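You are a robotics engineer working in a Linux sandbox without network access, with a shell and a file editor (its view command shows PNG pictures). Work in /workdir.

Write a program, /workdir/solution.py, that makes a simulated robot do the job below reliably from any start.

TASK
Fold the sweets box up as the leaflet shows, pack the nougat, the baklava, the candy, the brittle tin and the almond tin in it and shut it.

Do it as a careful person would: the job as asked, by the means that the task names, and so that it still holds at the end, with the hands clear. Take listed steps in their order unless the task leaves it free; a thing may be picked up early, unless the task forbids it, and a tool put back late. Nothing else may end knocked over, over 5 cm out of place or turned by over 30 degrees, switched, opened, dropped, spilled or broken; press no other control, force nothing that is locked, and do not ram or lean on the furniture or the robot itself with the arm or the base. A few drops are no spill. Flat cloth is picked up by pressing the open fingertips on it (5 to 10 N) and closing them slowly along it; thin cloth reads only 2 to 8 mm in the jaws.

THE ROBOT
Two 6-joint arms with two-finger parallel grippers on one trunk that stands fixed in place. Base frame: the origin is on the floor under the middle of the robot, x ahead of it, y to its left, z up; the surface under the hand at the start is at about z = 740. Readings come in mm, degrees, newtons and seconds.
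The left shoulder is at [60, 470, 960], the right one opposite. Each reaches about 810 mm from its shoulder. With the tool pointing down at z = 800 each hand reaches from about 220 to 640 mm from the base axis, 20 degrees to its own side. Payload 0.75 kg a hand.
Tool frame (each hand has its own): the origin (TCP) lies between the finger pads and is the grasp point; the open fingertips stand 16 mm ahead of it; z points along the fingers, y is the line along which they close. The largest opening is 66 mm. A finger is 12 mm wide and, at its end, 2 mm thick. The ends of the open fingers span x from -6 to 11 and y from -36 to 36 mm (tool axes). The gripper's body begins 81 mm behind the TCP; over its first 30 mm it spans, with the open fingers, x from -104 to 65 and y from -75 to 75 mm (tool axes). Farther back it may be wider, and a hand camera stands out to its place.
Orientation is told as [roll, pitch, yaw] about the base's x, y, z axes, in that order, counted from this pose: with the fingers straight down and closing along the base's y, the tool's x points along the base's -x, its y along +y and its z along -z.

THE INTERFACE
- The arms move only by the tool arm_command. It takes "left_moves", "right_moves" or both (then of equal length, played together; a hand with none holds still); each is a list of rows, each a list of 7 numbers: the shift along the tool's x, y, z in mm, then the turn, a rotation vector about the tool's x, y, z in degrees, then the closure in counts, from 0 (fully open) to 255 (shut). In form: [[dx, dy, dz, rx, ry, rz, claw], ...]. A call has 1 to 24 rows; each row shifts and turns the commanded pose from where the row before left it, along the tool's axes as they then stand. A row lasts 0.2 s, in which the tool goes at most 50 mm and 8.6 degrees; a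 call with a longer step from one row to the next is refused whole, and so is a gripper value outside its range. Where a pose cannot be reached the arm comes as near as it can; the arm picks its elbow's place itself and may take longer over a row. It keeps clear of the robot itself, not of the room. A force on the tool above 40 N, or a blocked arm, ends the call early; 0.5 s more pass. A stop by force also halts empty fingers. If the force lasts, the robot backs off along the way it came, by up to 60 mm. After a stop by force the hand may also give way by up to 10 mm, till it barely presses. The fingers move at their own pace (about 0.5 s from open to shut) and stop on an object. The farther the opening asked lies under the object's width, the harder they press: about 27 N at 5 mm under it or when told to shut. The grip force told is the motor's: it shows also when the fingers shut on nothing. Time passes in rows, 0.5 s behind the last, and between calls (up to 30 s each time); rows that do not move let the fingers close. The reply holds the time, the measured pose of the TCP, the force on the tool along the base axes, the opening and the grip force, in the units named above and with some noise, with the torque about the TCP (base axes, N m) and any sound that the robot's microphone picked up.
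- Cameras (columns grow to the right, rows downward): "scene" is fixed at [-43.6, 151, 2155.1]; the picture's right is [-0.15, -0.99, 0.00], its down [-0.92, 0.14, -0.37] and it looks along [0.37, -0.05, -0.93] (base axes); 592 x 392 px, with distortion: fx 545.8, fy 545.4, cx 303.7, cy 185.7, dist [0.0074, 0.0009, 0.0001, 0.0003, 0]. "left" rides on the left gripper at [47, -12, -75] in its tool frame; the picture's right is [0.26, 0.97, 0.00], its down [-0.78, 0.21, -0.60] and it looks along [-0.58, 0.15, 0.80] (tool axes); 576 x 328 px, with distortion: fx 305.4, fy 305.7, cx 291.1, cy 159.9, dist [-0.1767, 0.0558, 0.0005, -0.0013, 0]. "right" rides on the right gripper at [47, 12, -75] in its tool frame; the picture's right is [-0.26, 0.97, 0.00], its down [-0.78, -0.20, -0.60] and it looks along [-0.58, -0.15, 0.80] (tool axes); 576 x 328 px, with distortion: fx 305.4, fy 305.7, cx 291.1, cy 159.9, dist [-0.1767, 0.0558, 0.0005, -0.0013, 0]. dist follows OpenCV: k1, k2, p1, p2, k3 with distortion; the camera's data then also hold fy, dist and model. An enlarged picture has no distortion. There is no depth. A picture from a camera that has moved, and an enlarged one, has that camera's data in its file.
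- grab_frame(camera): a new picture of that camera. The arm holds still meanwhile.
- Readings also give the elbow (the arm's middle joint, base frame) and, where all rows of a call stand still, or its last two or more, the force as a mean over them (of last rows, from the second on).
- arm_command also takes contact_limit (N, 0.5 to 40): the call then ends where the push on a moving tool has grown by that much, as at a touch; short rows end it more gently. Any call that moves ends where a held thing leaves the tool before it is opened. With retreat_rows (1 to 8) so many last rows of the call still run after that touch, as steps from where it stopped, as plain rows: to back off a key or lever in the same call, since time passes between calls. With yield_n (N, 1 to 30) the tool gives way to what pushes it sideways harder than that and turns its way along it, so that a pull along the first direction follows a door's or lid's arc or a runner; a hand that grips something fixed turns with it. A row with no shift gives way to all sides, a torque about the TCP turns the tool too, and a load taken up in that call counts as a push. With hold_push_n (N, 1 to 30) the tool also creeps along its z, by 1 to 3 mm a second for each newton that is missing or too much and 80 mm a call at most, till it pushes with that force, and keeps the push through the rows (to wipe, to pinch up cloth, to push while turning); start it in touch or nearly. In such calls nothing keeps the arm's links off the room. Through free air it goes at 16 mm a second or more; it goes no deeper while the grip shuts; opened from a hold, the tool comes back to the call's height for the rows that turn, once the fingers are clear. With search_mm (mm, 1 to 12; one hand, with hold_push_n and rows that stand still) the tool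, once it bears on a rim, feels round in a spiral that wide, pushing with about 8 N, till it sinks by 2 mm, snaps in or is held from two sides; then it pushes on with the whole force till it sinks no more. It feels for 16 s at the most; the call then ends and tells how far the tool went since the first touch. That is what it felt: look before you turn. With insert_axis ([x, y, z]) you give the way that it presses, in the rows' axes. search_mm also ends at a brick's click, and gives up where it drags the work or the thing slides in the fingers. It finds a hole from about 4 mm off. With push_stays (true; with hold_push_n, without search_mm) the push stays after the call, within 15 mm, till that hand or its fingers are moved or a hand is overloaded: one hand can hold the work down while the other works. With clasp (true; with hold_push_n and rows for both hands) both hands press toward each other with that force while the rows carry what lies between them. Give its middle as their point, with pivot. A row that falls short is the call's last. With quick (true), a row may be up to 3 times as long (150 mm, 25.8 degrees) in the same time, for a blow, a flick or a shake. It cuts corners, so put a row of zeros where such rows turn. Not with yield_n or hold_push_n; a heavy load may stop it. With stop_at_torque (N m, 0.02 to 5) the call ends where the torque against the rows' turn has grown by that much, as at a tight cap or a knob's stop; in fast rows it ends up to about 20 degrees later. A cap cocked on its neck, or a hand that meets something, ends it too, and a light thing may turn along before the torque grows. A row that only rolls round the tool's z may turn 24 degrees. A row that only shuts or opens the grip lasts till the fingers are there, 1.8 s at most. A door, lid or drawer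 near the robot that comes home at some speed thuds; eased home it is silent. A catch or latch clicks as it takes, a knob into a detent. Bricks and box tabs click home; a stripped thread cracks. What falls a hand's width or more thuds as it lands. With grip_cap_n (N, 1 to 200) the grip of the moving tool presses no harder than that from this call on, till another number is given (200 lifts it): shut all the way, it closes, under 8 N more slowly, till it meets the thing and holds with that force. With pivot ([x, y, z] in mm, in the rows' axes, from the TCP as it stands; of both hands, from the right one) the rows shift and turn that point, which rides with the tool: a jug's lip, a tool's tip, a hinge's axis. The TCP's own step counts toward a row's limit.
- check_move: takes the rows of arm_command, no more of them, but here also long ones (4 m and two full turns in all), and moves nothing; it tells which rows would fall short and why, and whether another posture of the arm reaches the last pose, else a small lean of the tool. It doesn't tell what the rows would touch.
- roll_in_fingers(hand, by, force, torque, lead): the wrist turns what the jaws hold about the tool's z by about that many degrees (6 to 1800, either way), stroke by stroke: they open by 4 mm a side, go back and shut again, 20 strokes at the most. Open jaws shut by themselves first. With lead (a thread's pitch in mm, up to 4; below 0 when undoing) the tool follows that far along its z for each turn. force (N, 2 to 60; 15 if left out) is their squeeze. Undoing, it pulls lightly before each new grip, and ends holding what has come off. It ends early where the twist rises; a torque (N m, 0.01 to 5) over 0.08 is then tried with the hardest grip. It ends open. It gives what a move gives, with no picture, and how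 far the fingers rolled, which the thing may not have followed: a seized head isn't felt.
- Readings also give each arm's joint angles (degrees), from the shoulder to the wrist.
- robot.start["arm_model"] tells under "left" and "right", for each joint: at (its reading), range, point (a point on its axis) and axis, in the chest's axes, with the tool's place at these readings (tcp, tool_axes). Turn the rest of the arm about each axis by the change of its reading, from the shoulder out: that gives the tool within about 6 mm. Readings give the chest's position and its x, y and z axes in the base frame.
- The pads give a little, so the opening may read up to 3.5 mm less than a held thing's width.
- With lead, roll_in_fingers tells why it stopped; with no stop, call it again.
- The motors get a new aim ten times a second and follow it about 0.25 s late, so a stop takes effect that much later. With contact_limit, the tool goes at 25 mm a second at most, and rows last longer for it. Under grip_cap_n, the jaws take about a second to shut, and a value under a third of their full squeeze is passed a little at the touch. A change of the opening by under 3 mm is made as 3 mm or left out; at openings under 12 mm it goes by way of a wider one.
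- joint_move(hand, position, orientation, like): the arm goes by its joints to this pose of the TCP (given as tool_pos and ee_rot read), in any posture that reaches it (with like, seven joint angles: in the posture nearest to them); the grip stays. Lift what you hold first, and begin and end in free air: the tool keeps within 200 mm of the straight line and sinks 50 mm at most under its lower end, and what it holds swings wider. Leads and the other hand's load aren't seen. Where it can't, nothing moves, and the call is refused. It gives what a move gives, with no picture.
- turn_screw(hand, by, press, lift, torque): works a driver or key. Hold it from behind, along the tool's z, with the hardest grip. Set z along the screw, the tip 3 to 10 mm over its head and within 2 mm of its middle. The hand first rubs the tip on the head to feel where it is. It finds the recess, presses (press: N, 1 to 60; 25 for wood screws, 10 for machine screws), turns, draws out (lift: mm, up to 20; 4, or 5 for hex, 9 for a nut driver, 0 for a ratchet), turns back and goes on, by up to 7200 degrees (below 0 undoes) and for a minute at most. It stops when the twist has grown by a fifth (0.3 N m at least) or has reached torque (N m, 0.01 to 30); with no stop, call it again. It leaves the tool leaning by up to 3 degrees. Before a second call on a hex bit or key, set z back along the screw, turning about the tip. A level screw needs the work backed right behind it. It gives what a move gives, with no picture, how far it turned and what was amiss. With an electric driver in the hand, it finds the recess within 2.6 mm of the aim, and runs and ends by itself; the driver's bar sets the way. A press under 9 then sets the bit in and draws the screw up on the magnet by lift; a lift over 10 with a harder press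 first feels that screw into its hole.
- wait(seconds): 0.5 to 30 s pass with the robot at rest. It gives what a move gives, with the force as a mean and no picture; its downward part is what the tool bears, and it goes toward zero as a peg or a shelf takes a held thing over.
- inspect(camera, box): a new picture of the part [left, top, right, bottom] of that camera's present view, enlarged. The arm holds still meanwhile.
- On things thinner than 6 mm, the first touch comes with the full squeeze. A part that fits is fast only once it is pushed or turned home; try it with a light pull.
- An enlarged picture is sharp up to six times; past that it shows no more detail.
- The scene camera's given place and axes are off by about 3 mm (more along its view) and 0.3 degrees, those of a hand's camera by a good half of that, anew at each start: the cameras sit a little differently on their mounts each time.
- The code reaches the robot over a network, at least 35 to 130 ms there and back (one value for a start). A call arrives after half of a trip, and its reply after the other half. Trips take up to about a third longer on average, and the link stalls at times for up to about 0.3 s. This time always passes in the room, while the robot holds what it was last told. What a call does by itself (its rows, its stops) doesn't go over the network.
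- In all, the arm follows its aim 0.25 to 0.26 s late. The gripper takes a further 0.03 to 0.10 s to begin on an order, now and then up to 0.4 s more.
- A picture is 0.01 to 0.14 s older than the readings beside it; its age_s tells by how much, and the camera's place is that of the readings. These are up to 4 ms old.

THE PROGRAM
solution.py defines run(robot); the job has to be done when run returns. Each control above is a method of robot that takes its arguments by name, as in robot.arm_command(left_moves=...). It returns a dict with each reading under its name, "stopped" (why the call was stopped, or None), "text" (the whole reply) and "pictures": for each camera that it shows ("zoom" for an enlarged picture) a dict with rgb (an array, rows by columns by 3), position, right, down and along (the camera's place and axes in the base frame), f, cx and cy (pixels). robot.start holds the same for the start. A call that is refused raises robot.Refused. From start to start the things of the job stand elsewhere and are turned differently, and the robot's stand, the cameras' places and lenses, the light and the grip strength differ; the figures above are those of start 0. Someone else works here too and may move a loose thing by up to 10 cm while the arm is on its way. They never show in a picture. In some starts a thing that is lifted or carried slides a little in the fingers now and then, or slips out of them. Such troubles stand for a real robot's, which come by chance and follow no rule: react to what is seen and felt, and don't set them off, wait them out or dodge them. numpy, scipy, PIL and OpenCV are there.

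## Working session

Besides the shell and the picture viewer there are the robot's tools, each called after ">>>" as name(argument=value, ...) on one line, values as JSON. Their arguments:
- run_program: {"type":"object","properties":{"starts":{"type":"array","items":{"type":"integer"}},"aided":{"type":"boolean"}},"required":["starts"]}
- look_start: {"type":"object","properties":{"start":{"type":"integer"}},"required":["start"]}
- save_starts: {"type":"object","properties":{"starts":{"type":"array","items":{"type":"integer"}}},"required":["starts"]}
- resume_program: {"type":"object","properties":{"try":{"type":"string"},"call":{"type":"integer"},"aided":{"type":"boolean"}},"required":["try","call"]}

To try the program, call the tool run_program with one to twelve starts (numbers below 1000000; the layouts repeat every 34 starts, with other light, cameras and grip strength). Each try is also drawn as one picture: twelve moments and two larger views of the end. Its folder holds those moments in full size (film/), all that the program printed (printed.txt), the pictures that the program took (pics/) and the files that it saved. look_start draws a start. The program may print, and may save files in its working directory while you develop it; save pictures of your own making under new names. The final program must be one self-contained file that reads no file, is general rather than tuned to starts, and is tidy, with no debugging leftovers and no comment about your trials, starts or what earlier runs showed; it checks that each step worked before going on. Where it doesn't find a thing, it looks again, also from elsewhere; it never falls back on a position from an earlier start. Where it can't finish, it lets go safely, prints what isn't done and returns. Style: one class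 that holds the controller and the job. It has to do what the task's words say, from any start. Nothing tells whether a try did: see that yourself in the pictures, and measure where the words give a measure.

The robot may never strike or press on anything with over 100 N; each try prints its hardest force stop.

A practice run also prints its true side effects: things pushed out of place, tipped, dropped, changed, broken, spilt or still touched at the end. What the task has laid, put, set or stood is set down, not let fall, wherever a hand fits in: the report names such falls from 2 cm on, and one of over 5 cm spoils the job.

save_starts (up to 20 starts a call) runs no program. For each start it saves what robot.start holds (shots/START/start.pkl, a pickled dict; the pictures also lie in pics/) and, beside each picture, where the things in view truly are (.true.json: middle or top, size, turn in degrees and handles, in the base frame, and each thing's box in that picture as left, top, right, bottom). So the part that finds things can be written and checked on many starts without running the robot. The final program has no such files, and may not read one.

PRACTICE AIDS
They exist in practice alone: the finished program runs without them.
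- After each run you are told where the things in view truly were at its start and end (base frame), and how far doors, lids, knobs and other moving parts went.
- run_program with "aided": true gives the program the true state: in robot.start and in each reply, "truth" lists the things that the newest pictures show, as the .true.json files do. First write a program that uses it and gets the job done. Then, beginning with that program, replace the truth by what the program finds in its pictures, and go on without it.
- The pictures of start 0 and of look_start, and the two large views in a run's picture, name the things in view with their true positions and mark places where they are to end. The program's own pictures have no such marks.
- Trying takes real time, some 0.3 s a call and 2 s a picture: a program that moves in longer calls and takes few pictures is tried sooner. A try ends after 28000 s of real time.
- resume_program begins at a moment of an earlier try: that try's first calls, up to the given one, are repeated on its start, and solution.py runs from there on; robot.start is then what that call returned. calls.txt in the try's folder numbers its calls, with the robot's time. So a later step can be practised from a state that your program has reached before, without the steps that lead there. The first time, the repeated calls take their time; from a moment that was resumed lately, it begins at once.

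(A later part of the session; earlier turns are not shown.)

```bash
cd /workdir; sed -n 1650,2050p solution.py
```

```text
        frames, mask = frames_at(self.place, self.folds)[CHART[tuple(FACE.T)]], np.zeros_like(view["tone"], np.uint8)
        points = np.einsum("nij,nj->ni", frames[:, :3, 1::-1], FACE / 2 - 200) + frames[:, :3, 3]
        pixels, seen = project(view, view["camera"], points)
        mask[tuple(np.int32(pixels[seen]).T[::-1])] = 1
        return cv2.dilate(mask, np.ones((25, 25), np.uint8)) == 0

    def patch(self, view, name, spot, shadow):
        """How far a sweet's patch round a spot reaches in all directions, and the pixels to the mm there.

        What has less than a share (shadow) of the patch's brightness is only lit by the sweet, and is left out."""
        size = view["f"] / ((spot - view["camera"][:3, 3]) @ view["camera"][:3, 2])
        mask, light = self.tinted(view, *SWEETS[name].shades, self.beside_box(view)), view["hsv"][..., 2]
        if mask.any():
            mask &= light > shadow * np.percentile(light[mask > 0], 60)
        found = np.argwhere(mask)[:, ::-1]
        found = found[np.linalg.norm(found - project(view, view["camera"], spot)[0], axis=1) < 58 * size]
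        if size < 0 or len(found) < 400 * size ** 2:
            return None
        labels = cv2.connectedComponents(cv2.dilate(mask, None, iterations=int(2 * size)))[1][found[:, 1], found[:, 0]]
        return view, (found[labels == np.bincount(labels).argmax()] @ COMPASS).max(0), size

    def sight(self, views, name, reach=np.inf, height=0.0):
        """Where the views show a sweet within reach of its last place, and by how many mm its outline misses."""
        votes, sweet = 0, SWEETS[name]
        for view in views:
            pixels, seen = project(view, view["camera"], GROUND + (14 + height) * UP)
            shades = self.tinted(view, *sweet.shades, self.beside_box(view))
            tint = self.tinted(view, *sweet.mark) + 0.4 * (reach < np.inf) * shades
            votes = votes + sample(tint, pixels) * seen
        votes = cv2.blur(votes, (7, 7)) - 2.5 * cv2.blur(votes, (25, 25))
        votes *= (cv2.blur(np.float32(self.bare), (25, 25)) > 0.35) & (GROUND[..., 0] < 800)
        for other, place in self.sweets.items():
            away = np.linalg.norm(GROUND[..., :2] - place[:2], axis=2)
            votes *= away < reach if other == name else away > 30 * (sweet.shades[0] < 0 > SWEETS[other].shades[0])
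        spot = GROUND.reshape(-1, 3)[votes.argmax()]
        shadow = 0.55 if height else 0.27 * self.in_box(spot)
        patches = [p for view in views for p in [self.patch(view, name, spot + (12 + height) * UP, shadow)] if p]
        if votes.max() < 0.12 or not patches:
            return None, np.inf

        def misfit(place):
            points = carry(on_table(place, height or self.level(name, spot)), sweet_corners(name))
            miss = np.concatenate([((project(view, view["camera"], points)[0] @ COMPASS).max(0) - extent - 0.5) / size
                                   for view, extent, size in patches])
            return np.where(miss > 0, 1.5 * np.log1p(abs(miss) / 1.5), miss)

        yaws = (0,) if sweet.round else (0, 45, 90, 135)
        fit = min((least_squares(misfit, (*spot[:2], yaw)) for yaw in yaws), key=lambda f: f.cost)
        return fit.x, np.sqrt(np.mean(fit.fun ** 2))

    @staticmethod
    def carried(place, before, after):
        """Where a thing comes to lie when what it lies on moves from before to after."""
        at = carry(on_table(after) @ inverse(on_table(before)), (*place[:2], TABLE))
        return np.r_[at[:2], place[2] + after[2] - before[2]]

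    def hand_for(self, name):
        """The hand on whose side a sweet lies; between the arms, the one on whose side it belongs."""
        y = self.sweets[name][1] if name in self.sweets else 0
        return "left" if y + 150 * np.sign(SWEETS[name].slot[1]) > 0 else "right"

    def look_down(self, hand, spot, distance, tries=0):
        """A view of a spot on the table, from as nearly above it as the hand can take one."""
        things, other = self.standing(self.folds) + self.lying(), self.balls(OTHER[hand])

        def merit(M):
            slack = self.slack(hand, [M])
            balls = hand_balls(hand, M, OPEN) if slack > 0 else None
            room = -99 if balls is None else min(self.room(balls, things), room_between(balls, other) - 10)
            steep = -(M @ self.mount[hand])[2, 2]
            return min(2 * slack, room, 16) + 12 * steep - abs(self.solve(hand, M)[5]) / 40 + self.whim(tries)

        M = max((self.viewpoint(hand, np.r_[spot[:2], TABLE + 15], distance, lean(*angles))
                 for angles in product(range(0, 360, 30), (0, 15, 30), (0, 90, 180, 270))), key=merit)
        self.travel(hand, M, OPEN)
        self.move(hand, rest=1)
        return self.prepare(self.look(hand))

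    def search(self, name, views=()):
        """Find a sweet: in the views given, in the scene camera's, then all over the table from the hands."""
        own = self.hand_for(name)
        spots = [(own, 400, 380), (own, 580, 330), (own, 420, 0), (own, 330, 520), (own, 560, 520), (own, 600, 130),
                 (OTHER[own], 400, 380), (OTHER[own], 580, 330), (OTHER[own], 450, 540)]
        looks = [lambda: views, lambda: [self.prepare(self.look("scene"))]]
        looks += [lambda h=h, x=x, y=y: [self.look_down(h, (x, y * SIDE[h]), 360)] for h, x, y in spots]
        for look in looks:
            for view in look():
                place, miss = self.sight([view], name)
                if miss < 2.1:
                    self.sweets[name] = place
                    return
        raise Failed(f"the {name} is nowhere to be seen")

    def examine(self, name):
        """Take a close look at a sweet, wherever it has got to."""
        for tries in range(6):
            last = self.sweets[name]
            view = self.look_down(self.hand_for(name), last, 200, tries)
            place, miss = self.sight([view], name, 150)
            if miss < 3.5:
                self.sweets[name] = place
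                if np.linalg.norm((place - last)[:2]) < 25:
                    return
            elif place is None or tries:
                self.search(name)
        raise Failed(f"the {name} cannot be made out")

    def grips(self, name, place, tilt, turns, things):
        """Ways to have the fingers on a sweet at a place, as (merit, pose), best first."""
        sweet, hand, found = SWEETS[name], self.hand_for(name), []
        height = self.level(name, place) + 7 + 4.5 * abs(sin(tilt))
        for yaw in range(0, 360, 15) if sweet.round else turns:
            R = turn(2, yaw) @ turn(0, tilt) @ axes(-UP, (1, 0, 0))
            M = on_table(place) @ frame(R, R[:, 2] * (6, 6, 0) + height * UP)
            poses = [M, M @ frame(p=(0, 0, -30)), M @ frame(p=(0, 0, -65))]
            slack = self.slack(hand, poses + [frame(p=22 * UP) @ M])
            if slack > 1.5:
                opening = sweet.size[yaw // 90 % 2] + (5 if self.in_box(place) else 10)
                room = min(self.room(hand_balls(hand, X, opening), things) for X in poses)
                roll = abs(self.solve(hand, M)[5])
                found.append((min(2 * slack, 2 * room, 16) + min(room, 30) / 10 - roll / 100, M, opening))
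        return sorted(found, key=lambda o: -o[0])

    def in_box(self, place):
        return abs(carry(inverse(self.box()), (*place[:2], TABLE))).max() < 84

    def level(self, name, place):
        """How high a sweet lies at a place: on the table, on the box's floor, or on one that was packed before it."""
        under = [SWEETS[other].size[2] for other in list(SWEETS)[:list(SWEETS).index(name)]
                 if other in self.sweets and np.linalg.norm(self.sweets[other][:2] - place[:2]) < 32]
        return self.in_box(place) * (CARD + max(under, default=0))

    def transfer_plan(self, name, goal, turns):
        """The best way to take a sweet to a goal, as (merit, pose at the pick, pose at the goal, opening)."""
        things, best = self.standing(self.folds) + self.lying(name), (-np.inf, None, None, None)
        square = SWEETS[name].round or self.in_box(goal) and not self.in_box(self.sweets[name])
        for twist, tilt, across in product((0, 12, -12, 20, -20), sorted(range(-48, 49, 8), key=abs), turns):
            cost = abs(tilt) / 8 + abs(twist) / 4 - across / 45
            if best[0] > 19 - cost or twist and (best[0] > 5 or square) or abs(twist) > 12 + across:
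                continue
            picks, drops = (self.grips(name, place, tilt, (across, across + 180), things)
                            for place in (self.sweets[name] + (0, 0, twist), goal))
            if picks and drops:
                merit = min(picks[0][0], drops[0][0]) - cost + self.whim()
                best = max(best, (merit, picks[0][1], drops[0][1], drops[0][2]), key=lambda b: b[0])
        return best

    def free_spots(self, name, zone):
        """Places on the bare table, clear of the zone and the other sweets, nearest first."""
        hand = self.hand_for(name)
        bare = cv2.distanceTransform(self.bare, cv2.DIST_L2, 5) * GRID[1]
        spots = [np.array([x, y * SIDE[hand]], float) for x in range(300, 600, 25) for y in range(250, 560, 25)]
        spots = [p for p in spots if bare[int(p[0] / GRID[1]), int((p[1] + 750) / GRID[1])] > 55
                 and cv2.pointPolygonTest(zone, tuple(p), True) < -85
                 and all(np.linalg.norm(p - q[:2]) > 95 for n, q in self.sweets.items() if n != name)]
        return sorted(spots, key=lambda p: np.linalg.norm(p - self.sweets[name][:2]) + abs(p[0] - 440))

    def zone(self, places):
        """The ground that the flat blank covers at the places."""
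        rim = np.array([e[1] for e in self.edges])
        return cv2.convexHull(np.float32(np.vstack([carry(on_table(p), rim)[:, :2] for p in places])))

    def set_aside(self, name, zone):
        """Move a sweet to a free spot, turned so that it is easy to pack."""
        self.examine(name)
        for enough, spot in product((4, -2), self.free_spots(name, zone)[:12:3]):
            if self.transfer_plan(name, (*spot, 90), (0, 90))[0] > enough:
                return self.transfer(name, np.r_[spot, 90], (0, 90))
        raise Failed(f"there is no place to put the {name} aside")

    def correction(self, name, hand, expected, height=0.0):
        """The move that takes a sweet from where it should be to where the hand's camera sees it, if it does."""
        self.sweets[name] = expected
        view = self.prepare(self.look(hand))
        place, miss = self.sight([view], name, 40 if height else 130, height)
        if miss > 3:
            return None
        twist = 0 if SWEETS[name].round else wrap(2 * (place[2] - expected[2])) / 2
        return on_table(np.r_[place[:2], expected[2] + twist]) @ inverse(on_table(expected))

    def pick_up(self, name, pick, opening):
        """Close the fingers on a sweet and lift it; after some trouble, a sweet that is hard to see is felt for."""
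        hand = self.hand_for(name)
        self.travel(hand, pick @ frame(p=(0, 0, -60)), opening, lowest=60)
        self.move(hand, pick @ frame(p=(0, 0, -32)), step=12, rest=1)
        shift = self.correction(name, hand, self.sweets[name])
        if shift is None and self.troubles:
            shift = np.eye(4)
        if shift is None or abs((shift @ pick - pick) * (60, 60, 60, 1)).max() > 14:
            raise Failed(f"the {name} is not where it was")
        pick = shift @ pick
        self.move(hand, pick @ frame(p=(0, 0, -20)), step=8)
        self.settle(hand)
        self.move(hand, pick, step=6)
        for _ in range(4):
            self.move(hand, opening=0, grip=6, rest=5)
            if self.reply[hand + "_finger_force"] > 3:
                break
        self.move(hand, frame(p=12 * UP) @ pick, pick @ frame(p=(0, 0, -40)), step=10)

    def set_down(self, name, hand, goal, drop, opening, wary=False):
        """Carry the held sweet to a goal, allow for how it sits in the fingers, and let go once it lies there."""
        above = frame(p=8 * UP) @ drop @ frame(p=(0, 0, -60 if self.in_box(goal) else -25))
        if self.width(hand) > 25:
            self.travel(hand, above, 0, lowest=45, load=name)
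        if self.width(hand) < 25:
            raise Failed(f"the {name} slipped out")
        self.move(hand, frame(p=26 * UP) @ drop, step=10, rest=1)
        self.settle(hand)
        shift = self.correction(name, hand, np.array(goal, float), 26 + CARD * self.in_box(goal))
        if shift is not None and abs((shift @ drop - drop) * (60, 60, 60, 1)).max() < 20:
            drop = inverse(shift) @ drop
            self.move(hand, frame(p=22 * UP) @ drop, step=3)
        elif shift is not None and wary:
            raise Failed(f"the {name} sits askew in the fingers")
        self.move(hand, drop, step=5)
        self.move(hand, drop, force=-2 * UP)
        if wary and self.pose(hand)[2, 3] > drop[2, 3] + 11:
            raise Failed(f"the {name} does not go down")
        self.move(hand, opening=np.clip(self.width(hand) + 5, opening, OPEN), force=-1 * UP, grip=200, rest=1)
        self.move(hand, frame(p=15 * UP) @ drop, above, step=10)

    def transfer(self, name, goal, turns):
        """Pick a sweet up and set it down at a goal, or else back where it was."""
        hand, origin = self.hand_for(name), self.sweets[name]
        merit, pick, drop, opening = self.transfer_plan(name, goal, turns)
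        if merit < -5:
            raise Failed(f"the {name} cannot be reached")
        self.pick_up(name, pick, opening if self.in_box(origin) else OPEN)
        try:
            self.set_down(name, hand, goal, drop, opening, self.in_box(goal) and not self.in_box(origin))
        except Failed:
            if self.opening(hand) == 0 and self.width(hand) > 25:
                self.set_down(name, hand, origin, pick, opening)
            raise

    # ------------------------------------------------------------------ the job

    def attempt(self, action, *arguments, moved=()):
        """Try an action, come clear whatever happens, and look at the box; tells whether the action ran through."""
        try:
            action(*arguments)
            self.troubles = 0
        except (Failed, self.robot.Refused) as trouble:
            print("Trouble:", trouble)
            self.troubles += 1
            self.withdraw()
        self.observe(moved)
        return not self.troubles

    def station(self, middle):
        """The place, square between the arms, that has the box's y = middle in front of the trunk."""
        lid = np.sign(cos(self.place[2]))
        x = max(402 if middle else 385, self.near_edge + 92)
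        return np.array([x, -middle * lid, self.place[2] - wrap(self.place[2] - 90 + 90 * lid)])

    def make_room(self, clear=68, within=(6, 14, 4)):
        """Move the sweets out of the way and slide the blank square between the arms."""
        for _ in range(12):
            station = self.station(75)
            zone = self.zone(np.linspace(self.place, station, 5))
            near = [n for n, p in self.sweets.items() if cv2.pointPolygonTest(zone, tuple(p[:2]), True) > -clear]
            if near:
                self.attempt(self.set_aside, near[0], zone)
            elif (abs(self.place - station) > within).any():
                self.attempt(self.drag, station)
            else:
                return
        raise Failed("the blank could not be slid into place")

    def work_on(self, name, action, *arguments):
        """Try an action on a panel, after putting the box back in its place if it has strayed."""
        self.make_room(40, (10, 25, 6))
        self.attempt(action, *arguments, moved=[name])

    def centre_box(self):
        for _ in range(3):
            if (abs(self.place - self.station(0)) > (14, 18, 180)).any():
                self.attempt(self.drag, np.r_[self.station(0)[:2], self.place[2]])

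    def start_fold(self, name, height, middle, enough):
        for trim in (0, 0, 1, -1, 2, -2, 0, 1):
            if self.folds[name] < enough:
                self.work_on(name, self.pinch, name, height, middle, trim)
        if self.folds[name] < enough:
            raise Failed(f"the {title(name)} did not come off the table")

    def fold(self, name, goal, enough, action, start=lambda: None):
        """Bend a panel to goal, and farther each time, till it stays at enough."""
        for _ in range(6):
            if self.folds[name] >= enough:
                return
            start()
            self.work_on(name, action, goal)
            if self.folds[name] > enough - 20:
                goal = min(152, goal + (enough + 4 - self.folds[name]) / 0.62)
        if self.folds[name] < enough - 6:
            raise Failed(f"the {title(name)} does not stay up")

    def fold_up(self, name, height, middle, goal, enough):
        self.fold(name, goal, enough, partial(self.bend, name, height, middle),
                  partial(self.start_fold, name, height, middle, 16))

    def fold_sides(self):
        for side in (1, -1):
            self.fold_up(("side", side), 50, 0, 140, 80)

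    def fold_front(self):
        self.start_fold("inner", 49, 0, 12)
        for side in (1, -1):
            self.fold(("front ear", side), 136, 76, partial(self.tuck, ("front ear", side)))
        for _ in range(4):
            if self.folds["front"] < 10:
                self.start_fold("inner", 49, 0, 10)
            if not self.locked():
                self.work_on("front", self.roll_over)
        if not self.locked():
            raise Failed("the front wall did not lock")

    def fold_back(self):
        for side in (1, -1):
            self.fold(("back ear", side), 140, 76, partial(self.tuck, ("back ear", side)))
        for side in (1, -1):
            self.fold_up(("wing", side), 42, 228, 141, 86)
        self.fold_up("flap", 42, 0, 128, 70)
        for _ in range(5):
            if self.folds["back"] > 36:
                return
            self.work_on("back", self.raise_back if self.folds["back"] > 18 else self.lift_lid)
        if self.folds["back"] < 18:
            raise Failed("the back wall did not come up")

    def slot(self, name):
        """A sweet's place in the box: in one of two rows, the one on its own hand's side."""
        across, left = SWEETS[name].slot
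        at = carry(self.box(), (across, 2.5 + left * np.sign(cos(self.place[2])), 0))
        return np.r_[at[:2], self.place[2] + 90]

    def packed(self, name):
        """Whether a sweet lies in its place in the box."""
        miss = self.sweets[name] - self.slot(name)
        return np.linalg.norm(miss[:2]) < 7 and (SWEETS[name].round or abs(wrap(2 * miss[2])) < 24)

    def stow(self, name):
        """Put a sweet in its place, by way of a handier spot if need be, and look at it there."""
        self.examine(name)
        if self.packed(name):
            return
        if self.transfer_plan(name, self.slot(name), (0,))[0] > 2 or self.in_box(self.sweets[name]):
            self.transfer(name, self.slot(name), (0,))
        else:
            self.set_aside(name, self.zone([self.place]))
        self.examine(name)

    def put_in(self, name):
        for _ in range(6):
            self.centre_box()
            if self.attempt(self.stow, name) and self.packed(name):
                return
        raise Failed(f"the {name} is not in its place")

    def pack(self):
        """Pack the sweets in their order, then go over them once more."""
        for name in [*SWEETS] * 2:
            self.put_in(name)

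    def is_shut(self):
        return self.folds["back"] + self.folds["lid"] > 172

    def close(self):
        for _ in range(4):
            if not self.is_shut():
                self.attempt(self.shut, moved=["back"])
            if self.is_shut() and self.attempt(self.seat) and self.is_shut():
                return
        if not self.is_shut():
            raise Failed("the lid does not stay shut")

    def work(self):
        """Do the steps in their order; where one cannot be done, let go and tell what is left."""
        steps = [("finding the blank", self.calibrate), ("laying it square", self.make_room),
                 ("the side walls", self.fold_sides), ("the front wall", self.fold_front),
                 ("the back wall and the lid", self.fold_back), ("packing", self.pack), ("shutting", self.close)]
        for i, (_, step) in enumerate(steps):
            try:
                step()
            except Exception as trouble:
                print(f"Stopped, because {trouble}. Not done: {', '.join(what for what, _ in steps[i:])}.")
                with suppress(Failed, self.robot.Refused):
                    self.withdraw()
                    self.come_clear()
                return
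        print("The box is folded, packed and shut.")


def run(robot):
    BoxFolder(robot).work()
```

```bash
cd /workdir; cat dev/fin.py; tail -c 300 dev/head.py | cat -A | tail -5; head -3 dev/ctl.py
```

```text
# builds the final file
import re,ast,sys,builtins
src=''.join(open(f'/workdir/dev/{f}.py').read() for f in 'head ctl see job sweets main'.split())
lines=[l for l in src.split('\n') if not re.search(r'self\.(rep|say|mark)\(|#dev',l)]
out='\n'.join(lines).rstrip()+'\n\n\ndef run(robot):\n    BoxFolder(robot).work()\n'
open('/workdir/dev/final.py','w').write(out);tree=ast.parse(out)
for i,l in enumerate(out.split('\n'),1):
    if len(l)>120 or l!=l.rstrip(): print('long',i,len(l),l[:80])
loads={n.id for n in ast.walk(tree) if isinstance(n,ast.Name) and isinstance(n.ctx,ast.Load)};attrs={n.attr for n in ast.walk(tree) if isinstance(n,ast.Attribute) and isinstance(n.ctx,ast.Load)}
for n in ast.walk(tree):
    if isinstance(n,ast.FunctionDef):
        if n.name not in loads|attrs|{'run','__init__'}: print('unused def',n.name)
        st={m.id for m in ast.walk(n) if isinstance(m,ast.Name) and isinstance(m.ctx,ast.Store)}|{a.arg for a in n.args.args};ld={m.id for m in ast.walk(n) if isinstance(m,ast.Name) and isinstance(m.ctx,ast.Load)}
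        if st-ld-{'_'}: print('unused in',n.name,st-ld-{'_'})
    if isinstance(n,ast.Attribute) and isinstance(n.ctx,ast.Store) and n.attr not in attrs: print('unused attr',n.attr)
for n in tree.body:
    for m in ast.walk(n) if isinstance(n,(ast.Assign,ast.Import,ast.ImportFrom)) else ():
        name=m.id if isinstance(m,ast.Name) and isinstance(m.ctx,ast.Store) else (m.asname or m.name) if isinstance(m,ast.alias) else None
        if name and name not in loads: print('unused global',name)
cls=[n for n in tree.body if isinstance(n,ast.ClassDef)][-1];have={n.name for n in cls.body if isinstance(n,ast.FunctionDef)}|{n.attr for n in ast.walk(cls) if isinstance(n,ast.Attribute) and isinstance(n.ctx,ast.Store)}
print('missing',{n.attr for n in ast.walk(cls) if isinstance(n,ast.Attribute) and isinstance(n.value,ast.Name) and n.value.id=='self'}-have,len(out.split('\n')),'lines');print([l.strip() for l in out.split('\n') if 'print(' in l])
, 2]) / (way[..., 2] + 1e-9)$
    cell = np.clip((origin[..., :2] + t[..., None] * way[..., :2]) * 2 + 400.5, 0, (799, 1099)).astype(int)$
    t[(CHART[cell[..., 1], cell[..., 0]] != np.arange(len(R))[:, None]) | (t < 0)] = np.inf$
    return (t.min(0) - 1) * np.linalg.norm(rays, axis=1), t.argmin(0)$
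$
class BoxFolder:
    """The controller of both arms and the job that it does."""
```

```bash
cd /workdir; echo >> dev/head.py; python3 dev/fin.py; cp dev/final.py solution.py; cp dev/final.py dev/final_v1.py; grep -n -B3 "^class BoxFolder" solution.py; grep -n "truth\|open(" solution.py
```

```text
unused in search_blank {'total'}
missing set() 2048 lines
['print("Trouble:", trouble)', 'print("Trouble:", trouble)', 'print(f"Stopped, because {trouble}. Not done: {\', \'.join(what for what, _ in steps[i:])}.")', 'print("The box is folded, packed and shut.")']
347-    return (t.min(0) - 1) * np.linalg.norm(rays, axis=1), t.argmin(0)
348-
349-
350:class BoxFolder:
```

>>> run_program(starts=[24,25,26,27,28,29,30,31,32,33])

```text
start 24: the program ran to its end; ended at 2226 s after 1216 calls; force stops 3, the hardest at 40 N; side effects: none; picture: runs/071_start24/film.png
truly, at the start (base frame, mm): sweets box middle [432.0, -23.0, 741.0], turned 161.0 degrees; nougat middle [593.0, 288.0, 750.0], turned 57.0 degrees; sweets box inside top [432.0, -25.0, 743.0], turned 161.0 degrees; baklava middle [391.0, 282.0, 750.0], turned -174.0 degrees; candy middle [433.0, 503.0, 750.0], turned -168.0 degrees; brittle tin middle [593.0, -411.0, 750.0], turned 9.0 degrees; almond tin middle [463.0, -438.0, 750.0], turned -28.0 degrees; sweets box right front ear middle [365.0, 117.0, 741.0], turned to -0.0 degrees (shut 90.0, open 0.0); sweets box inner wall middle [487.0, 133.0, 741.0], turned to 0.0 degrees (shut 90.0, open 0.0); sweets box wall top middle [477.0, 107.0, 741.0], turned to -0.0 degrees (shut 90.0, open 0.0); sweets box front wall middle [468.0, 80.0, 741.0], turned to -0.0 degrees (shut 90.0, open 0.0); sweets box right side middle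 [329.0, 13.0, 741.0], turned to 0.0 degrees (shut 90.0, open 0.0); sweets box right back ear middle [293.0, -90.0, 741.0], turned to 0.0 degrees (shut 90.0, open 0.0); sweets box left front ear middle [571.0, 45.0, 741.0], turned to -0.0 degrees (shut 90.0, open 0.0); sweets box right lid wing middle [268.0, -195.0, 741.0], turned to 0.0 degrees (shut 90.0, open 0.0); sweets box back wall middle [396.0, -126.0, 741.0], turned to -0.0 degrees (shut 90.0, open 0.0)
truly, at the end (base frame, mm): sweets box middle [393.0, 13.0, 741.0], turned -179.0 degrees; nougat middle [438.0, 36.0, 753.0], turned 91.0 degrees; sweets box inside top [393.0, 11.0, 743.0], turned -179.0 degrees; baklava middle [387.0, 37.0, 753.0], turned 91.0 degrees; candy middle [344.0, 34.0, 753.0], turned -89.0 degrees; brittle tin middle [424.0, -29.0, 753.0], turned 97.0 degrees; almond tin middle [364.0, -30.0, 753.0], turned 92.0 degrees; sweets box wall top middle [392.0, 94.0, 792.0], turned to 87.7 degrees (shut 90.0, open 0.0); sweets box front wall middle [392.0, 97.0, 767.0], turned to 89.4 degrees (shut 90.0, open 0.0); sweets box inner wall middle [392.0, 90.0, 767.0], turned to 91.5 degrees (shut 90.0, open 0.0); sweets box right front ear middle [337.0, 93.0, 767.0], turned to 89.6 degrees (shut 90.0, open 0.0); sweets box lid middle [394.0, 6.0, 790.0], turned to 93.5 degrees (shut 90.0, open 0.0); sweets box left side middle [478.0, 15.0, 767.0], turned to 89.5 degrees (shut 90.0, open 0.0); sweets box left lid wing middle [473.0, 11.0, 771.0], turned to 88.6 degrees (shut 90.0, open 0.0); sweets box back wall middle [395.0, -72.0, 767.0], turned to 87.5 degrees (shut 90.0, open 0.0); sweets box left back ear middle [451.0, -67.0, 767.0], turned to 89.4 degrees (shut 90.0, open 0.0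)
truly, parts that move: sweets box right front ear turns from 90 (shut) to 0 (open) degrees: -0 at the start, -18.2 to 140.5 on the way, 89.6 at the end; sweets box inner wall turns from 90 (shut) to 0 (open) degrees: 0 at the start, 0 to 122.5 on the way, 91.5 at the end; sweets box wall top turns from 90 (shut) to 0 (open) degrees: -0 at the start, -0.2 to 89.1 on the way, 87.7 at the end; sweets box front wall turns from 90 (shut) to 0 (open) degrees: -0 at the start, -0.2 to 90.7 on the way, 89.4 at the end; sweets box right side turns from 90 (shut) to 0 (open) degrees: 0 at the start, 0 to 142.7 on the way, 89.5 at the end; sweets box right back ear turns from 90 (shut) to 0 (open) degrees: 0 at the start, -18.1 to 141.9 on the way, 89.4 at the end; sweets box left front ear turns from 90 (shut) to 0 (open) degrees: -0 at the start, -18.2 to 139.8 on the way, 89.6 at the end; sweets box right lid wing turns from 90 (shut) to 0 (open) degrees: 0 at the start, 0 to 154.9 on the way, 89.3 at the end
Trouble: stopped in row 8 (left hand): the force on the tool passed its limit at 40 N (the readings are from after the stop); the commanded pose is now the measured one
Trouble: stopped in row 2 (left hand): the force on the tool passed its limit at 40 N (the readings are from after the stop); the commanded pose is now the measured one
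Trouble: stopped in row 8 (right hand): the force on the tool passed its limit at 40 N (the readings are from after the stop); the commanded pose is now the measured one
Trouble: the brittle tin is not where it was
The box is folded, packed and shut.

start 25: the program ran to its end; ended at 2044 s after 1079 calls; force stops 1, the hardest at 40 N; side effects: none; picture: runs/071_start25/film.png
truly, at the start (base frame, mm): sweets box middle [481.0, -40.0, 741.0], turned 9.0 degrees; nougat middle [540.0, 354.0, 750.0], turned 26.0 degrees; sweets box inside top [481.0, -38.0, 743.0], turned 9.0 degrees; baklava middle [585.0, 457.0, 750.0], turned -59.0 degrees; candy middle [330.0, 397.0, 750.0], turned -127.0 degrees; brittle tin middle [446.0, -466.0, 750.0], turned 21.0 degrees; almond tin middle [625.0, -269.0, 750.0], turned 44.0 degrees; sweets box left side middle [373.0, -57.0, 741.0], turned to 0.0 degrees (shut 90.0, open 0.0); sweets box left front ear middle [391.0, -165.0, 741.0], turned to -0.0 degrees (shut 90.0, open 0.0); sweets box left back ear middle [356.0, 51.0, 741.0], turned to 0.0 degrees (shut 90.0, open 0.0); sweets box left lid wing middle [349.0, 159.0, 741.0], turned to 0.0 degrees (shut 90.0, open 0.0); sweets box lid flap middle [431.0, 269.0, 741.0], turned to 0.0 degrees (shut 90.0, open 0.0); sweets box front wall middle [498.0, -147.0, 741.0], turned to -0.0 degrees (shut 90.0, open 0.0); sweets box lid middle [447.0, 171.0, 741.0], turned to 0.0 degrees (shut 90.0, open 0.0); sweets box back wall middle [464.0, 68.0, 741.0], turned to -0.0 degrees (shut 90.0, open 0.0); sweets box wall top middle [503.0, -175.0, 741.0], turned to -0.0 degrees (shut 90.0, open 0.0)
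truly, at the end (base frame, mm): sweets box middle [394.0, -13.0, 741.0], turned 5.0 degrees; nougat middle [343.0, 7.0, 753.0], turned 94.0 degrees; sweets box inside top [394.0, -11.0, 743.0], turned 5.0 degrees; baklava middle [392.0, 10.0, 753.0], turned -85.0 degrees; candy middle [435.0, 18.0, 753.0], turned 94.0 degrees; brittle tin middle [366.0, -51.0, 753.0], turned 98.0 degrees; almond tin middle [428.0, -49.0, 753.0], turned 17.0 degrees; sweets box wall top middle [402.0, -94.0, 792.0], turned to 82.3 degrees (shut 90.0, open 0.0); sweets box front wall middle [402.0, -97.0, 767.0], turned to 89.5 degrees (shut 90.0, open 0.0); sweets box inner wall middle [401.0, -90.0, 768.0], turned to 96.9 degrees (shut 90.0, open 0.0); sweets box lid flap middle [401.0, -85.0, 769.0], turned to 86.7 degrees (shut 90.0, open 0.0); sweets box lid middle [393.0, -6.0, 791.0], turned to 93.1 degrees (shut 90.0, open 0.0); sweets box right back ear middle [443.0, 73.0, 767.0], turned to 89.4 degrees (shut 90.0, open 0.0); sweets box back wall middle [386.0, 72.0, 767.0], turned to 87.5 degrees (shut 90.0, open 0.0); sweets box right lid wing middle [473.0, -1.0, 771.0], turned to 89.6 degrees (shut 90.0, open 0.0); sweets box right side middle [478.0, -5.0, 767.0], turned to 89.5 degrees (shut 90.0, open 0.0)
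truly, parts that move: sweets box left side turns from 90 (shut) to 0 (open) degrees: 0 at the start, 0 to 141 on the way, 89.5 at the end; sweets box left front ear turns from 90 (shut) to 0 (open) degrees: -0 at the start, -13.4 to 141.3 on the way, 89.6 at the end; sweets box left back ear turns from 90 (shut) to 0 (open) degrees: 0 at the start, -13.3 to 140.5 on the way, 89.4 at the end; sweets box left lid wing turns from 90 (shut) to 0 (open) degrees: 0 at the start, 0 to 149.1 on the way, 88.5 at the end; sweets box lid flap turns from 90 (shut) to 0 (open) degrees: 0 at the start, 0 to 133.4 on the way, 86.7 at the end; sweets box front wall turns from 90 (shut) to 0 (open) degrees: -0 at the start, -0.4 to 91.3 on the way, 89.5 at the end; sweets box lid turns from 90 (shut) to 0 (open) degrees: 0 at the start, -0.1 to 93.1 on the way, 93.1 at the end; sweets box back wall turns from 90 (shut) to 0 (open) degrees: -0 at the start, -0.8 to 90.5 on the way, 87.5 at the end
Trouble: stopped in row 7 (left hand): the force on the tool passed its limit at 40 N (the readings are from after the stop); the commanded pose is now the measured one
Trouble: the brittle tin is not where it was
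The box is folded, packed and shut.

start 26: the program ran to its end; ended at 2097 s after 1135 calls; force stops 1, the hardest at 40 N; side effects: none; picture: runs/071_start26/film.png
truly, at the start (base frame, mm): sweets box middle [431.0, -30.0, 741.0], turned 12.0 degrees; nougat middle [559.0, 255.0, 750.0], turned -29.0 degrees; sweets box inside top [431.0, -28.0, 743.0], turned 12.0 degrees; baklava middle [541.0, 514.0, 750.0], turned 125.0 degrees; candy middle [411.0, 386.0, 750.0], turned -23.0 degrees; brittle tin middle [532.0, -315.0, 750.0], turned 101.0 degrees; almond tin middle [496.0, -404.0, 750.0], turned -17.0 degrees; sweets box left front ear middle [347.0, -159.0, 741.0], turned to -0.0 degrees (shut 90.0, open 0.0); sweets box wall top middle [459.0, -165.0, 741.0], turned to -0.0 degrees (shut 90.0, open 0.0); sweets box front wall middle [453.0, -137.0, 741.0], turned to -0.0 degrees (shut 90.0, open 0.0); sweets box inner wall middle [465.0, -192.0, 741.0], turned to -0.0 degrees (shut 90.0, open 0.0); sweets box left side middle [324.0, -52.0, 741.0], turned to 0.0 degrees (shut 90.0, open 0.0); sweets box right front ear middle [560.0, -116.0, 741.0], turned to -0.0 degrees (shut 90.0, open 0.0); sweets box right side middle [538.0, -8.0, 741.0], turned to 0.0 degrees (shut 90.0, open 0.0); sweets box lid middle [389.0, 179.0, 741.0], turned to 0.0 degrees (shut 90.0, open 0.0); sweets box lid flap middle [369.0, 276.0, 741.0], turned to 0.0 degrees (shut 90.0, open 0.0)
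truly, at the end (base frame, mm): sweets box middle [396.0, -14.0, 741.0], turned 1.0 degrees; nougat middle [345.0, 10.0, 753.0], turned -90.0 degrees; sweets box inside top [396.0, -13.0, 743.0], turned 1.0 degrees; baklava middle [395.0, 11.0, 753.0], turned 92.0 degrees; candy middle [440.0, 12.0, 753.0], turned -89.0 degrees; brittle tin middle [366.0, -53.0, 753.0], turned 175.0 degrees; almond tin middle [427.0, -50.0, 753.0], turned 43.0 degrees; sweets box wall top middle [398.0, -95.0, 792.0], turned to 89.1 degrees (shut 90.0, open 0.0); sweets box front wall middle [398.0, -99.0, 767.0], turned to 89.4 degrees (shut 90.0, open 0.0); sweets box inner wall middle [398.0, -92.0, 767.0], turned to 90.0 degrees (shut 90.0, open 0.0); sweets box lid middle [396.0, -7.0, 789.0], turned to 94.1 degrees (shut 90.0, open 0.0); sweets box right side middle [480.0, -12.0, 767.0], turned to 89.6 degrees (shut 90.0, open 0.0); sweets box right lid wing middle [475.0, -8.0, 770.0], turned to 90.6 degrees (shut 90.0, open 0.0); sweets box right back ear middle [450.0, 68.0, 767.0], turned to 89.4 degrees (shut 90.0, open 0.0); sweets box back wall middle [394.0, 71.0, 767.0], turned to 87.6 degrees (shut 90.0, open 0.0); sweets box left lid wing middle [316.0, -12.0, 770.0], turned to 88.4 degrees (shut 90.0, open 0.0)
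truly, parts that move: sweets box left front ear turns from 90 (shut) to 0 (open) degrees: -0 at the start, -18.7 to 141 on the way, 89.6 at the end; sweets box wall top turns from 90 (shut) to 0 (open) degrees: -0 at the start, -0.2 to 90.5 on the way, 89.1 at the end; sweets box front wall turns from 90 (shut) to 0 (open) degrees: -0 at the start, -0.2 to 91.1 on the way, 89.4 at the end; sweets box inner wall turns from 90 (shut) to 0 (open) degrees: -0 at the start, -0 to 123.3 on the way, 90 at the end; sweets box left side turns from 90 (shut) to 0 (open) degrees: 0 at the start, 0 to 142.9 on the way, 89.6 at the end; sweets box right front ear turns from 90 (shut) to 0 (open) degrees: -0 at the start, -11.4 to 139.1 on the way, 89.6 at the end; sweets box right side turns from 90 (shut) to 0 (open) degrees: 0 at the start, 0 to 140.1 on the way, 89.6 at the end; sweets box lid turns from 90 (shut) to 0 (open) degrees: 0 at the start, -0.5 to 94.1 on the way, 94.1 at the end
Trouble: the brittle tin slipped out
Trouble: stopped in row 7 (right hand): the force on the tool passed its limit at 40 N (the readings are from after the stop); the commanded pose is now the measured one
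Trouble: the baklava is not where it was
The box is folded, packed and shut.

start 27: the program ran to its end; ended at 2270 s after 1158 calls; force stops 0; side effects: none; picture: runs/071_start27/film.png
truly, at the start (base frame, mm): sweets box middle [351.0, 21.0, 741.0], turned -16.0 degrees; nougat middle [374.0, 420.0, 750.0], turned 78.0 degrees; sweets box inside top [351.0, 22.0, 743.0], turned -16.0 degrees; baklava middle [606.0, 241.0, 750.0], turned -94.0 degrees; candy middle [477.0, 422.0, 750.0], turned -30.0 degrees; brittle tin middle [392.0, -389.0, 750.0], turned -66.0 degrees; almond tin middle [524.0, -387.0, 750.0], turned 59.0 degrees; sweets box front wall middle [321.0, -84.0, 741.0], turned to -0.0 degrees (shut 90.0, open 0.0); sweets box lid middle [410.0, 226.0, 741.0], turned to 0.0 degrees (shut 90.0, open 0.0); sweets box wall top middle [313.0, -112.0, 741.0], turned to -0.0 degrees (shut 90.0, open 0.0); sweets box left lid wing middle [316.0, 256.0, 741.0], turned to 0.0 degrees (shut 90.0, open 0.0); sweets box inner wall middle [305.0, -138.0, 741.0], turned to -0.0 degrees (shut 90.0, open 0.0); sweets box back wall middle [381.0, 126.0, 741.0], turned to -0.0 degrees (shut 90.0, open 0.0); sweets box right front ear middle [425.0, -115.0, 741.0], turned to -0.0 degrees (shut 90.0, open 0.0); sweets box left back ear middle [276.0, 155.0, 741.0], turned to 0.0 degrees (shut 90.0, open 0.0); sweets box lid flap middle [437.0, 321.0, 741.0], turned to 0.0 degrees (shut 90.0, open 0.0)
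truly, at the end (base frame, mm): sweets box middle [396.0, -11.0, 741.0], turned -1.0 degrees; nougat middle [347.0, 17.0, 753.0], turned 89.0 degrees; sweets box inside top [396.0, -10.0, 743.0], turned -1.0 degrees; baklava middle [397.0, 15.0, 753.0], turned -92.0 degrees; candy middle [442.0, 14.0, 753.0], turned -92.0 degrees; brittle tin middle [365.0, -47.0, 753.0], turned 2.0 degrees; almond tin middle [427.0, -48.0, 753.0], turned 101.0 degrees; sweets box wall top middle [395.0, -92.0, 792.0], turned to 88.9 degrees (shut 90.0, open 0.0); sweets box front wall middle [395.0, -96.0, 767.0], turned to 89.4 degrees (shut 90.0, open 0.0); sweets box inner wall middle [395.0, -89.0, 767.0], turned to 90.3 degrees (shut 90.0, open 0.0); sweets box lid flap middle [395.0, -84.0, 770.0], turned to 86.7 degrees (shut 90.0, open 0.0); sweets box lid middle [396.0, -4.0, 791.0], turned to 93.0 degrees (shut 90.0, open 0.0); sweets box right lid wing middle [475.0, -9.0, 771.0], turned to 92.5 degrees (shut 90.0, open 0.0); sweets box right side middle [481.0, -13.0, 767.0], turned to 89.4 degrees (shut 90.0, open 0.0); sweets box right back ear middle [454.0, 68.0, 767.0], turned to 89.4 degrees (shut 90.0, open 0.0); sweets box back wall middle [398.0, 74.0, 767.0], turned to 87.5 degrees (shut 90.0, open 0.0)
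truly, parts that move: sweets box front wall turns from 90 (shut) to 0 (open) degrees: -0 at the start, -0.8 to 90.6 on the way, 89.4 at the end; sweets box lid turns from 90 (shut) to 0 (open) degrees: 0 at the start, -0.6 to 93.2 on the way, 93 at the end; sweets box wall top turns from 90 (shut) to 0 (open) degrees: -0 at the start, -2.4 to 90.3 on the way, 88.9 at the end; sweets box left lid wing turns from 90 (shut) to 0 (open) degrees: 0 at the start, 0 to 156.2 on the way, 89.6 at the end; sweets box inner wall turns from 90 (shut) to 0 (open) degrees: -0 at the start, -0 to 121.5 on the way, 90.3 at the end; sweets box back wall turns from 90 (shut) to 0 (open) degrees: -0 at the start, -0.8 to 90.5 on the way, 87.5 at the end; sweets box right front ear turns from 90 (shut) to 0 (open) degrees: -0 at the start, -14.5 to 140.2 on the way, 89.6 at the end; sweets box left back ear turns from 90 (shut) to 0 (open) degrees: 0 at the start, -19.1 to 142.1 on the way, 89.4 at the end
Trouble: the nougat slipped out
Trouble: the candy slipped out
Trouble: the candy slipped out
The box is folded, packed and shut.

start 28: the program ran to its end; ended at 2049 s after 1090 calls; force stops 0; side effects: none; picture: runs/071_start28/film.png
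truly, at the start (base frame, mm): sweets box middle [490.0, -53.0, 741.0], turned 22.0 degrees; nougat middle [542.0, 406.0, 750.0], turned -12.0 degrees; sweets box inside top [489.0, -51.0, 743.0], turned 22.0 degrees; baklava middle [646.0, 209.0, 750.0], turned 69.0 degrees; candy middle [457.0, 352.0, 750.0], turned -17.0 degrees; brittle tin middle [378.0, -340.0, 750.0], turned 175.0 degrees; almond tin middle [578.0, -312.0, 750.0], turned -72.0 degrees; sweets box lid middle [410.0, 145.0, 741.0], turned to 0.0 degrees (shut 90.0, open 0.0); sweets box lid flap middle [373.0, 237.0, 741.0], turned to 0.0 degrees (shut 90.0, open 0.0); sweets box left lid wing middle [317.0, 111.0, 741.0], turned to 0.0 degrees (shut 90.0, open 0.0); sweets box right lid wing middle [501.0, 185.0, 741.0], turned to 0.0 degrees (shut 90.0, open 0.0); sweets box back wall middle [449.0, 49.0, 741.0], turned to -0.0 degrees (shut 90.0, open 0.0); sweets box left back ear middle [348.0, 8.0, 741.0], turned to 0.0 degrees (shut 90.0, open 0.0); sweets box left side middle [388.0, -93.0, 741.0], turned to 0.0 degrees (shut 90.0, open 0.0); sweets box right back ear middle [550.0, 89.0, 741.0], turned to 0.0 degrees (shut 90.0, open 0.0); sweets box left front ear middle [430.0, -195.0, 741.0], turned to -0.0 degrees (shut 90.0, open 0.0)
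truly, at the end (base frame, mm): sweets box middle [402.0, -11.0, 741.0], turned 2.0 degrees; nougat middle [350.0, 13.0, 753.0], turned -89.0 degrees; sweets box inside top [402.0, -9.0, 743.0], turned 2.0 degrees; baklava middle [398.0, 15.0, 753.0], turned 91.0 degrees; candy middle [442.0, 17.0, 753.0], turned -89.0 degrees; brittle tin middle [372.0, -48.0, 753.0], turned -115.0 degrees; almond tin middle [436.0, -43.0, 753.0], turned -33.0 degrees; sweets box wall top middle [405.0, -92.0, 792.0], turned to 88.7 degrees (shut 90.0, open 0.0); sweets box front wall middle [405.0, -95.0, 767.0], turned to 89.4 degrees (shut 90.0, open 0.0); sweets box right front ear middle [460.0, -90.0, 767.0], turned to 89.6 degrees (shut 90.0, open 0.0); sweets box inner wall middle [405.0, -88.0, 767.0], turned to 90.5 degrees (shut 90.0, open 0.0); sweets box left front ear middle [350.0, -94.0, 767.0], turned to 89.6 degrees (shut 90.0, open 0.0); sweets box lid middle [402.0, -4.0, 789.0], turned to 94.0 degrees (shut 90.0, open 0.0); sweets box right side middle [486.0, -8.0, 767.0], turned to 89.5 degrees (shut 90.0, open 0.0); sweets box right lid wing middle [482.0, -4.0, 770.0], turned to 89.2 degrees (shut 90.0, open 0.0); sweets box right back ear middle [455.0, 72.0, 767.0], turned to 89.4 degrees (shut 90.0, open 0.0)
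truly, parts that move: sweets box lid turns from 90 (shut) to 0 (open) degrees: 0 at the start, -1.5 to 94 on the way, 94 at the end; sweets box lid flap turns from 90 (shut) to 0 (open) degrees: 0 at the start, 0 to 133.1 on the way, 85.8 at the end; sweets box left lid wing turns from 90 (shut) to 0 (open) degrees: 0 at the start, 0 to 152.7 on the way, 88.7 at the end; sweets box right lid wing turns from 90 (shut) to 0 (open) degrees: 0 at the start, 0 to 151.3 on the way, 89.2 at the end; sweets box back wall turns from 90 (shut) to 0 (open) degrees: -0 at the start, -1.2 to 90.4 on the way, 90 at the end; sweets box left back ear turns from 90 (shut) to 0 (open) degrees: 0 at the start, -20.5 to 143.4 on the way, 89.4 at the end; sweets box left side turns from 90 (shut) to 0 (open) degrees: 0 at the start, 0 to 143.5 on the way, 89.5 at the end; sweets box right back ear turns from 90 (shut) to 0 (open) degrees: 0 at the start, -18.5 to 144.1 on the way, 89.4 at the end
The box is folded, packed and shut.

start 29: the program ran to its end; ended at 2119 s after 1076 calls; force stops 0; side effects: none; picture: runs/071_start29/film.png
truly, at the start (base frame, mm): sweets box middle [359.0, -32.0, 741.0], turned 24.0 degrees; nougat middle [426.0, 341.0, 750.0], turned 118.0 degrees; sweets box inside top [358.0, -30.0, 743.0], turned 24.0 degrees; baklava middle [503.0, 328.0, 750.0], turned 113.0 degrees; candy middle [518.0, 227.0, 750.0], turned 53.0 degrees; brittle tin middle [304.0, -375.0, 750.0], turned 13.0 degrees; almond tin middle [536.0, -289.0, 750.0], turned -177.0 degrees; sweets box lid middle [273.0, 163.0, 741.0], turned to -0.0 degrees (shut 90.0, open 0.0); sweets box right lid wing middle [362.0, 206.0, 741.0], turned to 0.0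 degrees (shut 90.0, open 0.0); sweets box back wall middle [315.0, 68.0, 741.0], turned to -0.0 degrees (shut 90.0, open 0.0); sweets box right back ear middle [415.0, 111.0, 741.0], turned to 0.0 degrees (shut 90.0, open 0.0); sweets box front wall middle [403.0, -132.0, 741.0], turned to -0.0 degrees (shut 90.0, open 0.0); sweets box left front ear middle [303.0, -177.0, 741.0], turned to -0.0 degrees (shut 90.0, open 0.0); sweets box left side middle [259.0, -76.0, 741.0], turned to 0.0 degrees (shut 90.0, open 0.0); sweets box lid flap middle [233.0, 254.0, 741.0], turned to 0.0 degrees (shut 90.0, open 0.0); sweets box wall top middle [414.0, -158.0, 741.0], turned to -0.0 degrees (shut 90.0, open 0.0)
truly, at the end (base frame, mm): sweets box middle [398.0, -12.0, 741.0], turned 0.0 degrees; nougat middle [346.0, 14.0, 753.0], turned 88.0 degrees; sweets box inside top [398.0, -11.0, 743.0], turned 0.0 degrees; baklava middle [395.0, 14.0, 753.0], turned 89.0 degrees; candy middle [441.0, 13.0, 753.0], turned -90.0 degrees; brittle tin middle [365.0, -47.0, 753.0], turned 40.0 degrees; almond tin middle [425.0, -49.0, 753.0], turned -141.0 degrees; sweets box wall top middle [397.0, -93.0, 792.0], turned to 89.1 degrees (shut 90.0, open 0.0); sweets box front wall middle [397.0, -97.0, 767.0], turned to 89.4 degrees (shut 90.0, open 0.0); sweets box inner wall middle [397.0, -90.0, 767.0], turned to 90.1 degrees (shut 90.0, open 0.0); sweets box lid flap middle [397.0, -85.0, 768.0], turned to 86.3 degrees (shut 90.0, open 0.0); sweets box lid middle [398.0, -5.0, 790.0], turned to 93.4 degrees (shut 90.0, open 0.0); sweets box right side middle [482.0, -13.0, 767.0], turned to 89.5 degrees (shut 90.0, open 0.0); sweets box right lid wing middle [476.0, -9.0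, 771.0], turned to 92.4 degrees (shut 90.0, open 0.0); sweets box right back ear middle [454.0, 68.0, 767.0], turned to 89.4 degrees (shut 90.0, open 0.0); sweets box back wall middle [398.0, 73.0, 767.0], turned to 87.5 degrees (shut 90.0, open 0.0)
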